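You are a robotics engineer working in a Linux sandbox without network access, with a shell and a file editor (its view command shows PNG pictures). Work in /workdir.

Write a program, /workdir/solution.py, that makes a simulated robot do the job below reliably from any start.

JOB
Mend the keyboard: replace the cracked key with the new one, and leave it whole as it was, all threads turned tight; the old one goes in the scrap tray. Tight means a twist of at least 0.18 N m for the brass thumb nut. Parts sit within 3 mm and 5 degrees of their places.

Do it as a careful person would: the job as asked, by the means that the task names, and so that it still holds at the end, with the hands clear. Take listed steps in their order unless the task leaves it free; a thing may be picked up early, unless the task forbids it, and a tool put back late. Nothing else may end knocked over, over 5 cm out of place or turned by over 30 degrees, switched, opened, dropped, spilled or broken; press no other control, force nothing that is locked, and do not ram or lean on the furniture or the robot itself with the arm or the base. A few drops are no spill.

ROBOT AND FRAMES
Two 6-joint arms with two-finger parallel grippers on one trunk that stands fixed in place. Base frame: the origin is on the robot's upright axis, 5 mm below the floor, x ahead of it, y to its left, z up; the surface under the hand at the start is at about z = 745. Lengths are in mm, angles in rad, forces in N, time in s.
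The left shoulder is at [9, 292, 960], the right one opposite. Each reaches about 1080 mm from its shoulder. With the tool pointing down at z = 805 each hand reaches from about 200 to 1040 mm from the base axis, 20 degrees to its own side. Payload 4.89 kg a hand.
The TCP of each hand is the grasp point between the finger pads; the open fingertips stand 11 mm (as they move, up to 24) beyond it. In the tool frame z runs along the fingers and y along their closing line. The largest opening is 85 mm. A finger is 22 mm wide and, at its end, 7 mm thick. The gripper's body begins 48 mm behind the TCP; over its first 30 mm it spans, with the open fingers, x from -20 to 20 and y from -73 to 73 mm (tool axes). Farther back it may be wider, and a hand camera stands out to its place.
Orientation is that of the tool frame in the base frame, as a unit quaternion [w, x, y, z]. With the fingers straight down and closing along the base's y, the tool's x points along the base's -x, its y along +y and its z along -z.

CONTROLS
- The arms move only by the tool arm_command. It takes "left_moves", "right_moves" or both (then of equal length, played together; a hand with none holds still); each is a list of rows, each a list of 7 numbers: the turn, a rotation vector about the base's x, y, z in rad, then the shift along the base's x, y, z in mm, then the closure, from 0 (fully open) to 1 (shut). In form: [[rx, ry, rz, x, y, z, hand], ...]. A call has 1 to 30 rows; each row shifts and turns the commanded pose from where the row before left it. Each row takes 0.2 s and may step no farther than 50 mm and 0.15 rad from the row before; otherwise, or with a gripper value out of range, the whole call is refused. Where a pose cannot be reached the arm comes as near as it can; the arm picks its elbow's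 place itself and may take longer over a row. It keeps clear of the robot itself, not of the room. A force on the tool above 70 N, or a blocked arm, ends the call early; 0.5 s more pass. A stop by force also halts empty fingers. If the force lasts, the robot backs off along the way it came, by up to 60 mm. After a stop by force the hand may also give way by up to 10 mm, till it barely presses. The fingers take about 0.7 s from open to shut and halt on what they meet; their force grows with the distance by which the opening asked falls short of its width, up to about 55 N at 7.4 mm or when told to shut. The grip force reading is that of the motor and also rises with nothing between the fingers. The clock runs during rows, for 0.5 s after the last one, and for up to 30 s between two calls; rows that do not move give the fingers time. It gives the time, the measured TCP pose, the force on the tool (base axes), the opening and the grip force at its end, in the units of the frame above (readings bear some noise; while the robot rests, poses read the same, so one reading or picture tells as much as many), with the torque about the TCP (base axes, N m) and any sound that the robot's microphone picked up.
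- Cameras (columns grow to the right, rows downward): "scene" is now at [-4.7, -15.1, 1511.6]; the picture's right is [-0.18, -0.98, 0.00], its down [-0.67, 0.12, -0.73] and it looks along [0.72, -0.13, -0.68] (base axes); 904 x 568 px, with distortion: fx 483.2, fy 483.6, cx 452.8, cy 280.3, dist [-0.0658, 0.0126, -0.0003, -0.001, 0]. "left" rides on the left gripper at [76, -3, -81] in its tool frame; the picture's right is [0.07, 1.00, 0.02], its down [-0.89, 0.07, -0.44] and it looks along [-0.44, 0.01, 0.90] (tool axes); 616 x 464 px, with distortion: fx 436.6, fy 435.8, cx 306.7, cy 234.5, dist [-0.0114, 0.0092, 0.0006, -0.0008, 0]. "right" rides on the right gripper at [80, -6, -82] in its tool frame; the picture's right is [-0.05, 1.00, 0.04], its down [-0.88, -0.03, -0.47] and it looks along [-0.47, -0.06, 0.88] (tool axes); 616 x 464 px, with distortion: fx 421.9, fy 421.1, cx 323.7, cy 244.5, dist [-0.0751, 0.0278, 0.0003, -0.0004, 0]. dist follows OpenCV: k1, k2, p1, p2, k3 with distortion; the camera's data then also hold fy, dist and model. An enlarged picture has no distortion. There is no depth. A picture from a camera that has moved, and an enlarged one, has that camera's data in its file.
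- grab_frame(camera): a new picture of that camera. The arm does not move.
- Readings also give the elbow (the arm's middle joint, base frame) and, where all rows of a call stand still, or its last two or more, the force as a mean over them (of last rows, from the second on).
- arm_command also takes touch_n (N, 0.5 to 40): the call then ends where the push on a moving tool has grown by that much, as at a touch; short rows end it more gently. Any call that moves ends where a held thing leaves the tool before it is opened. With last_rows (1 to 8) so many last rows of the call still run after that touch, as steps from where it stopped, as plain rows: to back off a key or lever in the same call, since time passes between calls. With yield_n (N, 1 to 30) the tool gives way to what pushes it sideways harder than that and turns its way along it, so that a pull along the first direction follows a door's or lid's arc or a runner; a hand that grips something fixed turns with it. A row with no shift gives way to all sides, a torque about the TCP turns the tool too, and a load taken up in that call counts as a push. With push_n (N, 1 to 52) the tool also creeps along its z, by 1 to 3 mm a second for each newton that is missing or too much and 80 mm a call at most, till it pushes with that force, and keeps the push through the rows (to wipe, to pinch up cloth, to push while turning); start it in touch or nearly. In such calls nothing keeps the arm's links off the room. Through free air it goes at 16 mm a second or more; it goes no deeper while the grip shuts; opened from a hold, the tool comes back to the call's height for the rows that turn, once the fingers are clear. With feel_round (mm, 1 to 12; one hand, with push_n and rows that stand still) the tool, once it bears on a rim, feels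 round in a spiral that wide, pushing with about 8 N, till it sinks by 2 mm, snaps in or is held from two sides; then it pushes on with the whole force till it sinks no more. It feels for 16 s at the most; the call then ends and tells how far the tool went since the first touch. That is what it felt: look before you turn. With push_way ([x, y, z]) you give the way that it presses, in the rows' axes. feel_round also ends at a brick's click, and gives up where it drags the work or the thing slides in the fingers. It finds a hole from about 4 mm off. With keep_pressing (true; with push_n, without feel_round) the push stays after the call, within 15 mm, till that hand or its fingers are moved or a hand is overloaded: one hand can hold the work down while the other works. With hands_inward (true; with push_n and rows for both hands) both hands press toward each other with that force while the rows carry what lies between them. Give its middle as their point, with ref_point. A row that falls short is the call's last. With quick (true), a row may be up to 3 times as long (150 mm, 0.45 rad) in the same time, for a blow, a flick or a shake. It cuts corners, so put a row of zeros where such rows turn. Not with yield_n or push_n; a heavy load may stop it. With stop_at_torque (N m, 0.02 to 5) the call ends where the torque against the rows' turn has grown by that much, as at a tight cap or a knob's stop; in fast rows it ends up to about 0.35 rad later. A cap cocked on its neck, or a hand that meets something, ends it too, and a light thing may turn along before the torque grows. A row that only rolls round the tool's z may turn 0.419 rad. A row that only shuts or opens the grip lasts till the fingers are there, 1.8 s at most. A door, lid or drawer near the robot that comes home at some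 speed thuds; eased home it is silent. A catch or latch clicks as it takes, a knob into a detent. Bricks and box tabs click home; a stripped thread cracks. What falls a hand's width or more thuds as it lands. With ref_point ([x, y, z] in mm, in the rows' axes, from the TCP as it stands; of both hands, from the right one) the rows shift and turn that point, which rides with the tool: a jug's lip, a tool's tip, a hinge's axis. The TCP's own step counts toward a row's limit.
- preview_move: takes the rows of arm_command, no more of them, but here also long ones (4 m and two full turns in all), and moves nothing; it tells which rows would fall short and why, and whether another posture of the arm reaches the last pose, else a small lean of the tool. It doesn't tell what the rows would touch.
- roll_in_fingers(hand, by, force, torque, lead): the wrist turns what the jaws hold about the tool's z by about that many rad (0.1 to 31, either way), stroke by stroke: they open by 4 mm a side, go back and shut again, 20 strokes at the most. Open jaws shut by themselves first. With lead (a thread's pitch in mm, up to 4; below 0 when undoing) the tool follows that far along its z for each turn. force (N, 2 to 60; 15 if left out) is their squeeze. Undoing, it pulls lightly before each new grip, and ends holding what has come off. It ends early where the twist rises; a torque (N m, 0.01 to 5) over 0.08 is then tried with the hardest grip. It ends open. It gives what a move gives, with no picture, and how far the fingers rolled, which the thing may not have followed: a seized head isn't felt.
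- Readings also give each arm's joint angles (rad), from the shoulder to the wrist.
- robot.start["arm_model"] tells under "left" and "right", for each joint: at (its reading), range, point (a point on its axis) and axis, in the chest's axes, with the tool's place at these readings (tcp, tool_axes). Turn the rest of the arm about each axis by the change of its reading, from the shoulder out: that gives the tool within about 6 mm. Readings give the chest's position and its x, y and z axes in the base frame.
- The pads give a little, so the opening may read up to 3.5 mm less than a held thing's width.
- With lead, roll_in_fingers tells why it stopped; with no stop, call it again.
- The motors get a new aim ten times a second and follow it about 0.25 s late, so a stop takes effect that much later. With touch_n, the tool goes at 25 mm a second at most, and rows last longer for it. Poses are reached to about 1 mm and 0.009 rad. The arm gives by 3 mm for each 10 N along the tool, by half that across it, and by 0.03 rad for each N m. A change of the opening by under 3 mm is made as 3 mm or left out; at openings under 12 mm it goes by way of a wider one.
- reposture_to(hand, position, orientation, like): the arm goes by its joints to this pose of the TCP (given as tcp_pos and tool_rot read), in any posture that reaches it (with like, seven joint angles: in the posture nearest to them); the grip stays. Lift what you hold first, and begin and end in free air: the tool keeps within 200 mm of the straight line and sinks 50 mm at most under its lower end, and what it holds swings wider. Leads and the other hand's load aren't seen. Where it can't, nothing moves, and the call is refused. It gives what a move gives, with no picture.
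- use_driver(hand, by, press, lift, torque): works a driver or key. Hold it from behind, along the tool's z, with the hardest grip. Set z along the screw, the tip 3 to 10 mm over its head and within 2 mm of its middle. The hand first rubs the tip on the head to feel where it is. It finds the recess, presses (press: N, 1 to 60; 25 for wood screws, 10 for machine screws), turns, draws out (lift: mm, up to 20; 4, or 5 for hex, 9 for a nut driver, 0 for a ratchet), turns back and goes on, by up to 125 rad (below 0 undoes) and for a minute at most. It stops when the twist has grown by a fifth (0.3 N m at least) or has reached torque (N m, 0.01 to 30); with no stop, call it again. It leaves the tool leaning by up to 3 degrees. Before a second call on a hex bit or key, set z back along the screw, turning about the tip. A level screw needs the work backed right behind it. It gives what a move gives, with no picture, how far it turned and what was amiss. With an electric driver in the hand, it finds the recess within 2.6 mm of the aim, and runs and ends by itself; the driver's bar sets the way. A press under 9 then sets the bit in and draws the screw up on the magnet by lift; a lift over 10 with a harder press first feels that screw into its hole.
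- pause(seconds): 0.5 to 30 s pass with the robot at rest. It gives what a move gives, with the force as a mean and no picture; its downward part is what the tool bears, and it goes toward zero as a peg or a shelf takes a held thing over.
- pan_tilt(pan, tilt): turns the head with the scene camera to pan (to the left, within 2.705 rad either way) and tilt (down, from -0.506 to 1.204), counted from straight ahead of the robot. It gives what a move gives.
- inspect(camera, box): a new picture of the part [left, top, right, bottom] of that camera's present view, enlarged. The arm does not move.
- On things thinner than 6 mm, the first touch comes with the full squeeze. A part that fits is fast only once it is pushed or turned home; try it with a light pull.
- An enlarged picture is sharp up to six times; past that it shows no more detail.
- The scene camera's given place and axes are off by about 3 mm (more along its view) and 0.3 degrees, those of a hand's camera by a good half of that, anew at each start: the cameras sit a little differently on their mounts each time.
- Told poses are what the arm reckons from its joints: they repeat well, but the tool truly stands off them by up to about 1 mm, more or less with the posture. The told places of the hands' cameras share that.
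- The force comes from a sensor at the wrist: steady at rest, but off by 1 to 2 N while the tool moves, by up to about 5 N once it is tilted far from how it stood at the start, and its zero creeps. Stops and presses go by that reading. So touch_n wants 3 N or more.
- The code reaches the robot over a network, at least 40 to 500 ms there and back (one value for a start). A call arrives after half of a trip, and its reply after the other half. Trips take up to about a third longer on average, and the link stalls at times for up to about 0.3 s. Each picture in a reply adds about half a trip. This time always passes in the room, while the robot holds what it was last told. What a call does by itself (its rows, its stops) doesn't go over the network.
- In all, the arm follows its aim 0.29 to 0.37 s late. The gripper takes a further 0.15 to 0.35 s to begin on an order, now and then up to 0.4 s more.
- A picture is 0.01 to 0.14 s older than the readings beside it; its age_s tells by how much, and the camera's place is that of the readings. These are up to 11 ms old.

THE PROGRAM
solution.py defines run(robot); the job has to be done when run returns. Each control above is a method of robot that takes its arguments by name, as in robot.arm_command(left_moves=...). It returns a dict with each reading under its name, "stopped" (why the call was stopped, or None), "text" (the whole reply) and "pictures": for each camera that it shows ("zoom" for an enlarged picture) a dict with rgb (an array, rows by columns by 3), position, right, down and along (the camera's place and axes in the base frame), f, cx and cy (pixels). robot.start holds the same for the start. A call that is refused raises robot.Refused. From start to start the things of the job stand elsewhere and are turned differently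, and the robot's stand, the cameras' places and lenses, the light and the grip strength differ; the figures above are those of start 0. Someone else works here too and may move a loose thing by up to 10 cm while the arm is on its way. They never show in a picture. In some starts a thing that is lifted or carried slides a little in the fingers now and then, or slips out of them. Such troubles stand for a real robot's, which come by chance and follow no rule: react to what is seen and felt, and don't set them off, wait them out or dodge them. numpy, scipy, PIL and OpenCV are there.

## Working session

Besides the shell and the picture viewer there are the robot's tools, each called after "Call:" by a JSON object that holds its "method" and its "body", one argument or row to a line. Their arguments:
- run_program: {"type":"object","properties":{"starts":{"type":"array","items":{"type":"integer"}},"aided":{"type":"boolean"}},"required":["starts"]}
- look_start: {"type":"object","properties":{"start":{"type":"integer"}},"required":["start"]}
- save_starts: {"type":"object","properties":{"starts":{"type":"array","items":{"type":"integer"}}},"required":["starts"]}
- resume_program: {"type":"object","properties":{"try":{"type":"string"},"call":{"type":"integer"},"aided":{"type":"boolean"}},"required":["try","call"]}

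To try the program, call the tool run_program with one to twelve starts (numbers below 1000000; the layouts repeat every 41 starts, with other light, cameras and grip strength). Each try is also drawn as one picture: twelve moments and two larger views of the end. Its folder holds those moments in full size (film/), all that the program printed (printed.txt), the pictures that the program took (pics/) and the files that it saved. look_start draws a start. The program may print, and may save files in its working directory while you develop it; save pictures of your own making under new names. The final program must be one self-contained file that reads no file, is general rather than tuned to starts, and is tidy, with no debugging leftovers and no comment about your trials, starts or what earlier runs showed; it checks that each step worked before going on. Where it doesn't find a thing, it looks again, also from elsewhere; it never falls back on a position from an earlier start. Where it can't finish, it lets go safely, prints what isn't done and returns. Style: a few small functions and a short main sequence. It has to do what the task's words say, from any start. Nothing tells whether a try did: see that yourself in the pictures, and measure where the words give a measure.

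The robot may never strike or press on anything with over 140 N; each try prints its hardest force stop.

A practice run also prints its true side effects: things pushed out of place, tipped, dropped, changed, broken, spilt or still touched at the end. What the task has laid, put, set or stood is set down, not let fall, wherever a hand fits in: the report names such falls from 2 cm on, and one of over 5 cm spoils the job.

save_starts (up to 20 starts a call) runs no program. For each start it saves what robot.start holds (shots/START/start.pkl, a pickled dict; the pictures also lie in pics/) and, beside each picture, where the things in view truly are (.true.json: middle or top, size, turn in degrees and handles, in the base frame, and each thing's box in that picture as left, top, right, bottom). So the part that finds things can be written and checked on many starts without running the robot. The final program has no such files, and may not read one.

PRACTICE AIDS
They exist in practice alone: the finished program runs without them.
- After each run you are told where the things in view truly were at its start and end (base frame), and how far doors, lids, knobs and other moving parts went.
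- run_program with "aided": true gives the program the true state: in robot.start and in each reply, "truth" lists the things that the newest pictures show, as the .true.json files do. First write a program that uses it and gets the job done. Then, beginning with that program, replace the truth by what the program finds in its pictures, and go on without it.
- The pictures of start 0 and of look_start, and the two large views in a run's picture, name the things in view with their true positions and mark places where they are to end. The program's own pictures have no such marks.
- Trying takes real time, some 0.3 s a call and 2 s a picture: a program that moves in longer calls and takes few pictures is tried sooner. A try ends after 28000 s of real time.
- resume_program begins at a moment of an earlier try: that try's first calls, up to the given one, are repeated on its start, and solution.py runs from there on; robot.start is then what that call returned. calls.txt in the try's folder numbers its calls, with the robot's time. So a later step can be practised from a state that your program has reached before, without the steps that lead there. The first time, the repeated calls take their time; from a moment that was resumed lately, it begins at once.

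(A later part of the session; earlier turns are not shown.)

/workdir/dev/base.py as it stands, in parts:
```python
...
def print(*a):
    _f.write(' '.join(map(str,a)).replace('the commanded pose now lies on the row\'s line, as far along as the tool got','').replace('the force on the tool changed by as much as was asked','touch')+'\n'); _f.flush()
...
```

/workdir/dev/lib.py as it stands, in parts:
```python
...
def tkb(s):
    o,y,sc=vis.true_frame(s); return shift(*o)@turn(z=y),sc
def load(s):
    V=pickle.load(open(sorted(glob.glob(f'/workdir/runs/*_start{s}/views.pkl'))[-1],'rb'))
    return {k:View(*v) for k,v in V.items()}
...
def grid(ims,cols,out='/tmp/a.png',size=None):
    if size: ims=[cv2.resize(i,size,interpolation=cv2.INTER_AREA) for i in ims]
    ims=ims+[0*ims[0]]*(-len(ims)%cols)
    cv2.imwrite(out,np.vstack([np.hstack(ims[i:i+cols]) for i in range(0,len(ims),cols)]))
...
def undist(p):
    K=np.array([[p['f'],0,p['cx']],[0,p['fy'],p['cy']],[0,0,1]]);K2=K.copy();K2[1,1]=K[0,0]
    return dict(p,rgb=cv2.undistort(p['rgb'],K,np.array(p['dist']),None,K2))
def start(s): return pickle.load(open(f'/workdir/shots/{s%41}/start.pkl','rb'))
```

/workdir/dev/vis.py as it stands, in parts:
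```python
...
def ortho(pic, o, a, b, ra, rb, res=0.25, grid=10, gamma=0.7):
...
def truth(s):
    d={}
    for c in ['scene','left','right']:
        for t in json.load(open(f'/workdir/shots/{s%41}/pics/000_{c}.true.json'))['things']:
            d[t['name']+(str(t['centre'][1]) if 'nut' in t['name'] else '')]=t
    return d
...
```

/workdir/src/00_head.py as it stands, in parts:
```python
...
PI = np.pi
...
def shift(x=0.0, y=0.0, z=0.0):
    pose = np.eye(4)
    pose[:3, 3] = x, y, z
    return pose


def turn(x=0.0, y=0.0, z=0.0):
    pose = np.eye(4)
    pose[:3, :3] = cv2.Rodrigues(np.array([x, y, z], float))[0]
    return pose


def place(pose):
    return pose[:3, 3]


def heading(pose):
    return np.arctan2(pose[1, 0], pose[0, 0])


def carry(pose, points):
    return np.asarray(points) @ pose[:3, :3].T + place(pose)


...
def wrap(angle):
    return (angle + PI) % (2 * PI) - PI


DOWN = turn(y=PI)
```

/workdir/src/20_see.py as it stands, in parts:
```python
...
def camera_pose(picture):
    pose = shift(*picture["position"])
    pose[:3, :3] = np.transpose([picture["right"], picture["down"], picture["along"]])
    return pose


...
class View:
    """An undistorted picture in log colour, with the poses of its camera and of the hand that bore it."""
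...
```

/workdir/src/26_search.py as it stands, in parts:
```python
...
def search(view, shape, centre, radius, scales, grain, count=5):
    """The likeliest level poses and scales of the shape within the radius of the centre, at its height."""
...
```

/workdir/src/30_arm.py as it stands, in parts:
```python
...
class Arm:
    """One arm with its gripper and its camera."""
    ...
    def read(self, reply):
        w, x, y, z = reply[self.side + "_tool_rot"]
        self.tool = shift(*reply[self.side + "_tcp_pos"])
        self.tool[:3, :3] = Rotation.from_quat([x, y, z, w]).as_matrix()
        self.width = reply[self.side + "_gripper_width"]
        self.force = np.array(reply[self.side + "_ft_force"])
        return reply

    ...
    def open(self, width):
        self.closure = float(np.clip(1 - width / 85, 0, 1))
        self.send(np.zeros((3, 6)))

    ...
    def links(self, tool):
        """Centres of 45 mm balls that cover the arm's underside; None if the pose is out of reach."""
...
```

View /tmp/a.png

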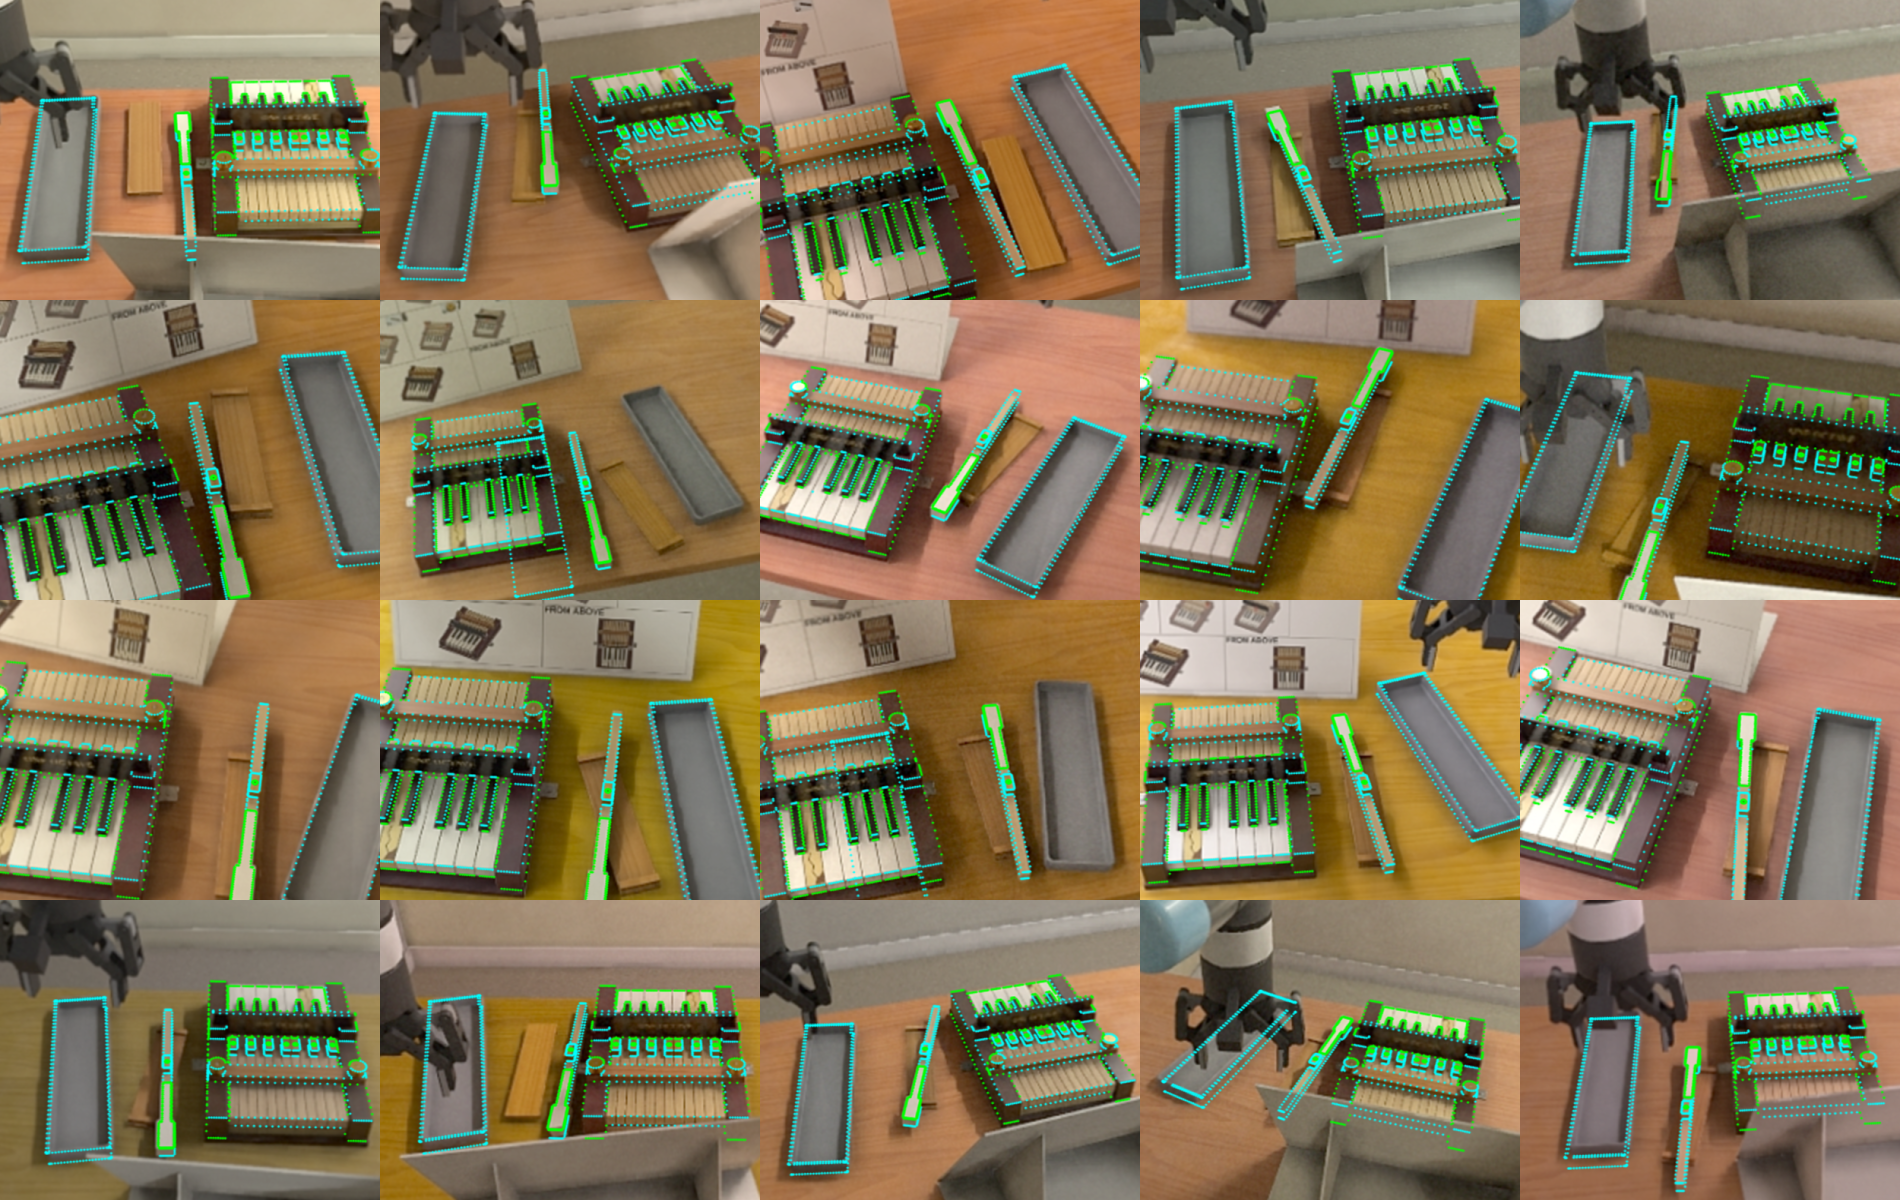

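```bash
cd /workdir; cat > /tmp/t.py <<'E'
exec(open('/workdir/dev/lib.py').read())
out={}
for s in range(20):
    p=undist(start(s)['pictures']['scene']); v=View(p,camera_pose(p)); T,sc=tkb(s); o=[]
    for sh,h in ((TRAY,25),(KEY,36)):
        c=carry(T,sc*np.array([330 if sh is TRAY else 280,-50,TABLE_LEVEL+h]))
        R=search(v,sh,c,120 if sh is TRAY else 200,[sc],3,6)
        F=[fit([v],sh,P,S,[5,5,2,0,0,.05],(8,6,4,3,2)) for P,S,b in R]
        o.append(max(F,key=lambda f:f[2])[0])
    out[s]=o
    t=vis.truth(s)
    for k in t:
        if 'key' not in k and 'nut' not in k and 'board' not in k:
            print(s,place(T).round(),round(np.degrees(heading(T))),round(sc,2),k,carry(inv(T),t[k]['centre']).round(),t[k]['size'],round(np.degrees(wrap(np.radians(t[k]['yaw'])-heading(T)))),t[k]['tilt'],np.array(t[k]['foot_top_z'])-round(T[2,3]+sc*TABLE_LEVEL))
pickle.dump(out,open('dev/trays.pkl','wb'))
print(list(t))
E
python3 /tmp/t.py
```

```text
['c piano key', 'c sharp piano key', 'new key', 'd sharp piano key', 'e piano key', 'f piano key', 'f sharp piano key', 'g piano key', 'g sharp piano key', 'a piano key', 'a sharp piano key', 'b piano key', 'key stop rail', 'name board', 'brass thumb nut-221.0', 'brass thumb nut-19.0']
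```

```bash
cd /workdir; cat > /tmp/t.py <<'E'
exec(open('/workdir/dev/lib.py').read())
ims=[]
for s in range(20):
    p=start(s)['pictures']['scene']; T,sc=tkb(s)
    h=264 if heading(T)>0 else 264
    im=vis.ortho(p,carry(T,[0,0,sc*TABLE_LEVEL+h]),T[:3,0],T[:3,1],(-450,450),(-100,600),res=2.4,grid=100)
    cv2.putText(im,f'{s} {place(T)[:2].round()} {np.degrees(heading(T)):.0f}',(30,280),0,.5,(0,255,0),1)
    ims.append(im)
grid(ims,5)
E
python3 /tmp/t.py
```

```text
(no output)
```

View /tmp/a.png

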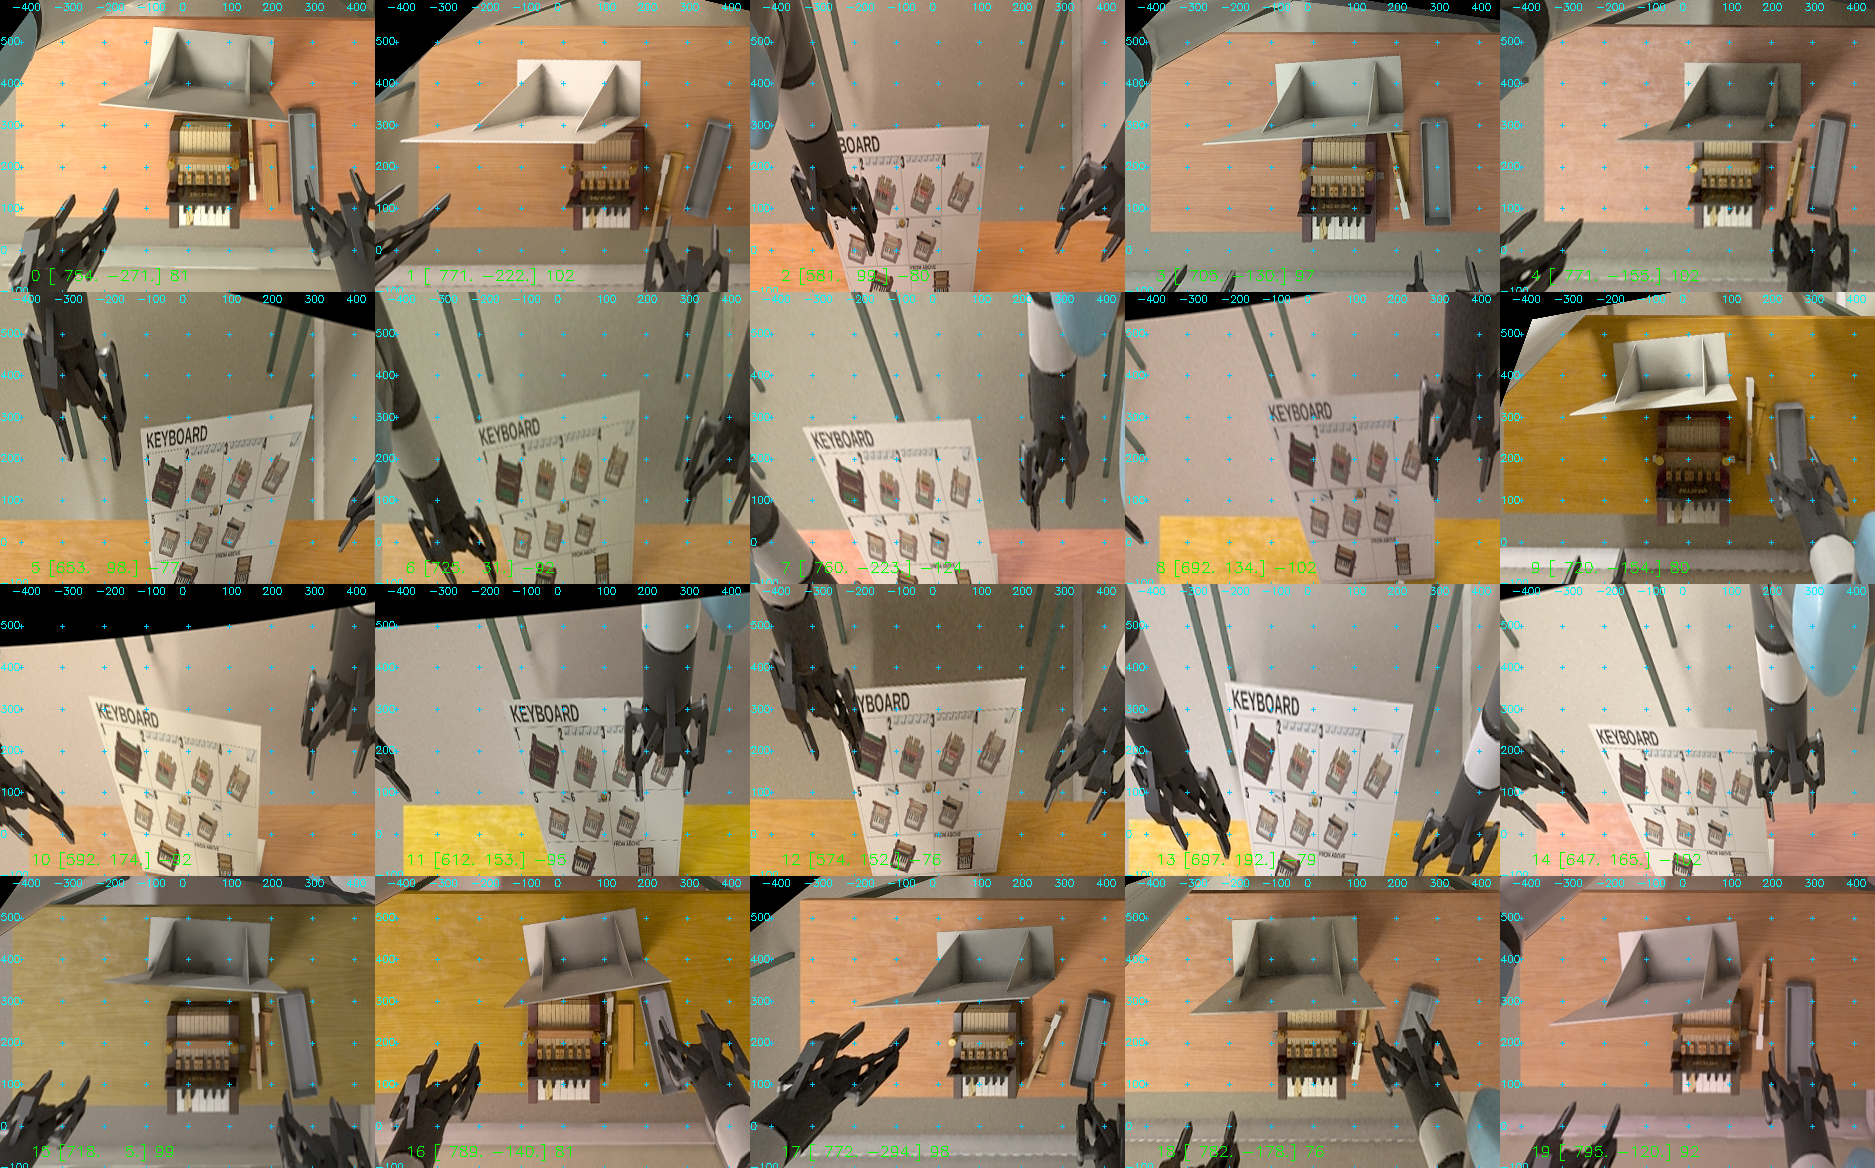

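```bash
cd /workdir; cat > /tmp/t.py <<'E'
exec(open('/workdir/dev/lib.py').read())
L=pickle.load(open('dev/trays.pkl','rb'))
class R: pass
for s in range(20):
    r=R(); r.start=start(s); arms=[Arm(r,x) for x in ('left','right')]; T,sc=tkb(s)
    def at(seat): 
        P=seat.copy(); P[:3,3]*=sc; return T@P
    def room(a,tool):
        l=a.links(tool)
        if l is None or a.links(shift(z=max(0,T[2,3]+85-tool[2,3]))@tool) is None: return -999
        u,v,z=carry(inv(T),l).T; z=z-sc*TABLE_LEVEL
        return np.max([abs(u)-340,z-290,(110+.48*z-v)*.9,v-390],axis=0).min()-45
    def best(A,Bs,xs,ps,depth):
        o=[]
        for a in arms:
            c=[]
            for x,p,f,B in product(xs,ps,(0,PI),Bs):
                G=shift(x,0,-depth)@turn(y=p)@turn(z=f)@DOWN@shift(z=-24)
                c.append((min(room(a,A@G),room(a,B@G),20)-10*abs(p),p))
            c=max(c); o.append('   -     ' if c[0]<-500 else '%4.0f %4.1f'%(c[0]+10*abs(c[1]),c[1]))
        return ' '.join(o)
    tray,key=L[s]; ps=np.arange(-.6,.61,.1)
    tr=[tray@shift(0,y,8)@turn(z=f) for f in (0,PI) for y in (-15,0,15)]
    print('%2d'%s,'brd',best(at(BOARD_SEAT),[at(BOARD_SEAT)],(-40,40),ps,25),'|n',best(at(NUT_SEATS[0]),[at(NUT_SEATS[0])],[0],[0],12),'|n',best(at(NUT_SEATS[1]),[at(NUT_SEATS[1])],[0],[0],12),'|seat',best(at(KEY_SEAT),[at(KEY_SEAT)],[0],ps,5),'|old',best(at(KEY_SEAT),tr,[0],ps,5),'|new',best(at(KEY_SEAT),[key],[0],ps,5),'|tray',best(tr[1],[tr[1]],[-60,60],ps,5),'|pick',best(key,[key],[-60,0,60],ps,5))
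E
python3 /tmp/t.py
```

```text
 0 brd    -        20 -0.0 |n    -        20  0.0 |n    -        20  0.0 |seat    -        20 -0.0 |old    -        -2  0.3 |new    -        20 -0.0 |tray   20 -0.0   12 -0.2 |pick    6 -0.0   20 -0.0
 1 brd   20  0.5   20 -0.0 |n    -        20  0.0 |n   20  0.0   20  0.0 |seat    -        20 -0.0 |old    -        20  0.1 |new    -         -      |tray   20 -0.0   20 -0.0 |pick   20 -0.1   20 -0.1
 2 brd   20 -0.0   20 -0.0 |n   20  0.0   20  0.0 |n   20  0.0   20  0.0 |seat   20 -0.0   20 -0.0 |old   20 -0.0   20 -0.0 |new   20 -0.0   20 -0.0 |tray   20 -0.0   20 -0.0 |pick   20 -0.0   20 -0.0
 3 brd   20  0.6   20 -0.0 |n    -        20  0.0 |n   20  0.0   20  0.0 |seat   20  0.4   20 -0.0 |old   20  0.4   10  0.3 |new   20  0.4   20 -0.0 |tray   20 -0.0   20 -0.1 |pick   20 -0.0   20 -0.0
 4 brd   19  0.3   20 -0.0 |n    -        20  0.0 |n   20  0.0   20  0.0 |seat    -        20 -0.0 |old    -        -1  0.2 |new    -         -      |tray   20 -0.0    7 -0.1 |pick   20 -0.0   13 -0.2
 5 brd   20 -0.0   20 -0.0 |n   20  0.0   20  0.0 |n   20  0.0   20  0.0 |seat   20 -0.0   20 -0.0 |old   20  0.1   20 -0.0 |new   20 -0.0   20 -0.0 |tray   20 -0.0   20 -0.0 |pick   20 -0.0   20 -0.0
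 6 brd   20 -0.0   20 -0.0 |n   20  0.0   20  0.0 |n   20  0.0   20  0.0 |seat   20 -0.0   20 -0.0 |old   20  0.3   20 -0.0 |new   20 -0.0   20 -0.0 |tray   20 -0.2   20 -0.0 |pick   20 -0.0   20 -0.0
 7 brd   20 -0.0   20 -0.0 |n    -        20  0.0 |n    -        20  0.0 |seat   20 -0.0   20 -0.0 |old   20 -0.4   20 -0.0 |new   20 -0.5   20 -0.0 |tray   20 -0.2   20 -0.0 |pick   20 -0.2   20 -0.0
 8 brd   20 -0.0   20 -0.0 |n   20  0.0    -      |n   20  0.0   20  0.0 |seat   20 -0.0   20 -0.0 |old   20 -0.0   20 -0.0 |new    -        20 -0.0 |tray   20 -0.0   20 -0.0 |pick   20 -0.0   20 -0.0
 9 brd    5  0.6   20 -0.0 |n    -        20  0.0 |n   20  0.0   20  0.0 |seat  -12  0.4   20 -0.0 |old  -12  0.4  -38  0.5 |new  -12  0.4   20 -0.0 |tray   20 -0.0  -22 -0.3 |pick   20 -0.0   20 -0.0
10 brd   20 -0.0   20 -0.0 |n   20  0.0   20  0.0 |n   20  0.0   20  0.0 |seat   20 -0.0   20 -0.0 |old   20 -0.0   20 -0.0 |new   20 -0.0   20 -0.0 |tray   20 -0.0   20 -0.0 |pick   20 -0.0   20 -0.0
11 brd   20 -0.0   20 -0.0 |n   20  0.0   20  0.0 |n   20  0.0   20  0.0 |seat   20 -0.0   20 -0.0 |old   20 -0.0   20 -0.0 |new   20 -0.0   20 -0.0 |tray   20 -0.0   20 -0.0 |pick   20 -0.0   20 -0.0
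12 brd   20 -0.0   20 -0.0 |n   20  0.0   20  0.0 |n   20  0.0   20  0.0 |seat   20 -0.0   20 -0.0 |old   20 -0.0   20 -0.0 |new   20 -0.0   20 -0.0 |tray   20 -0.0   20 -0.0 |pick   20 -0.0   20 -0.0
13 brd   20 -0.0   20 -0.0 |n   20  0.0    -      |n   20  0.0   20  0.0 |seat   20 -0.0   20 -0.0 |old   20 -0.0   20 -0.0 |new   20 -0.0   20 -0.0 |tray   20 -0.0   20 -0.0 |pick   20 -0.0   20 -0.0
14 brd   20 -0.0   20 -0.0 |n   20  0.0    -      |n   20  0.0   20  0.0 |seat   20 -0.0   20 -0.0 |old   20 -0.0   20 -0.0 |new   20 -0.0   20 -0.0 |tray   20 -0.0   20 -0.0 |pick   20 -0.0   20 -0.0
15 brd   20 -0.0   20 -0.0 |n   20  0.0   20  0.0 |n   20  0.0   20  0.0 |seat   20 -0.0   20 -0.0 |old   20 -0.0  -59  0.5 |new   20 -0.0    4 -0.2 |tray   20 -0.0  -31  0.3 |pick   20 -0.0   19 -0.0
16 brd    -        20 -0.0 |n    -        20  0.0 |n   20  0.0   20  0.0 |seat  -56  0.5   20 -0.0 |old  -56  0.5    -      |new    -        -6 -0.2 |tray   20 -0.0  -65  0.5 |pick    7 -0.0   20 -0.2
17 brd    -        20 -0.0 |n    -        20  0.0 |n    -        20  0.0 |seat    -        20 -0.0 |old    -        20 -0.0 |new    -        20 -0.0 |tray   20 -0.0   20 -0.0 |pick   20 -0.0   20 -0.0
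18 brd    -        20 -0.0 |n    -        20  0.0 |n    -        20  0.0 |seat  -70  0.6   20 -0.0 |old  -70  0.6    -      |new  -70  0.6   16  0.2 |tray   20 -0.0    -      |pick    1 -0.0   20 -0.0
19 brd   -8  0.6   20 -0.0 |n    -        20  0.0 |n   20  0.0   20  0.0 |seat  -47  0.5   20 -0.0 |old  -47  0.5  -41  0.4 |new  -91  0.5   14 -0.1 |tray   20 -0.0  -24 -0.3 |pick   20 -0.0   20 -0.1
```

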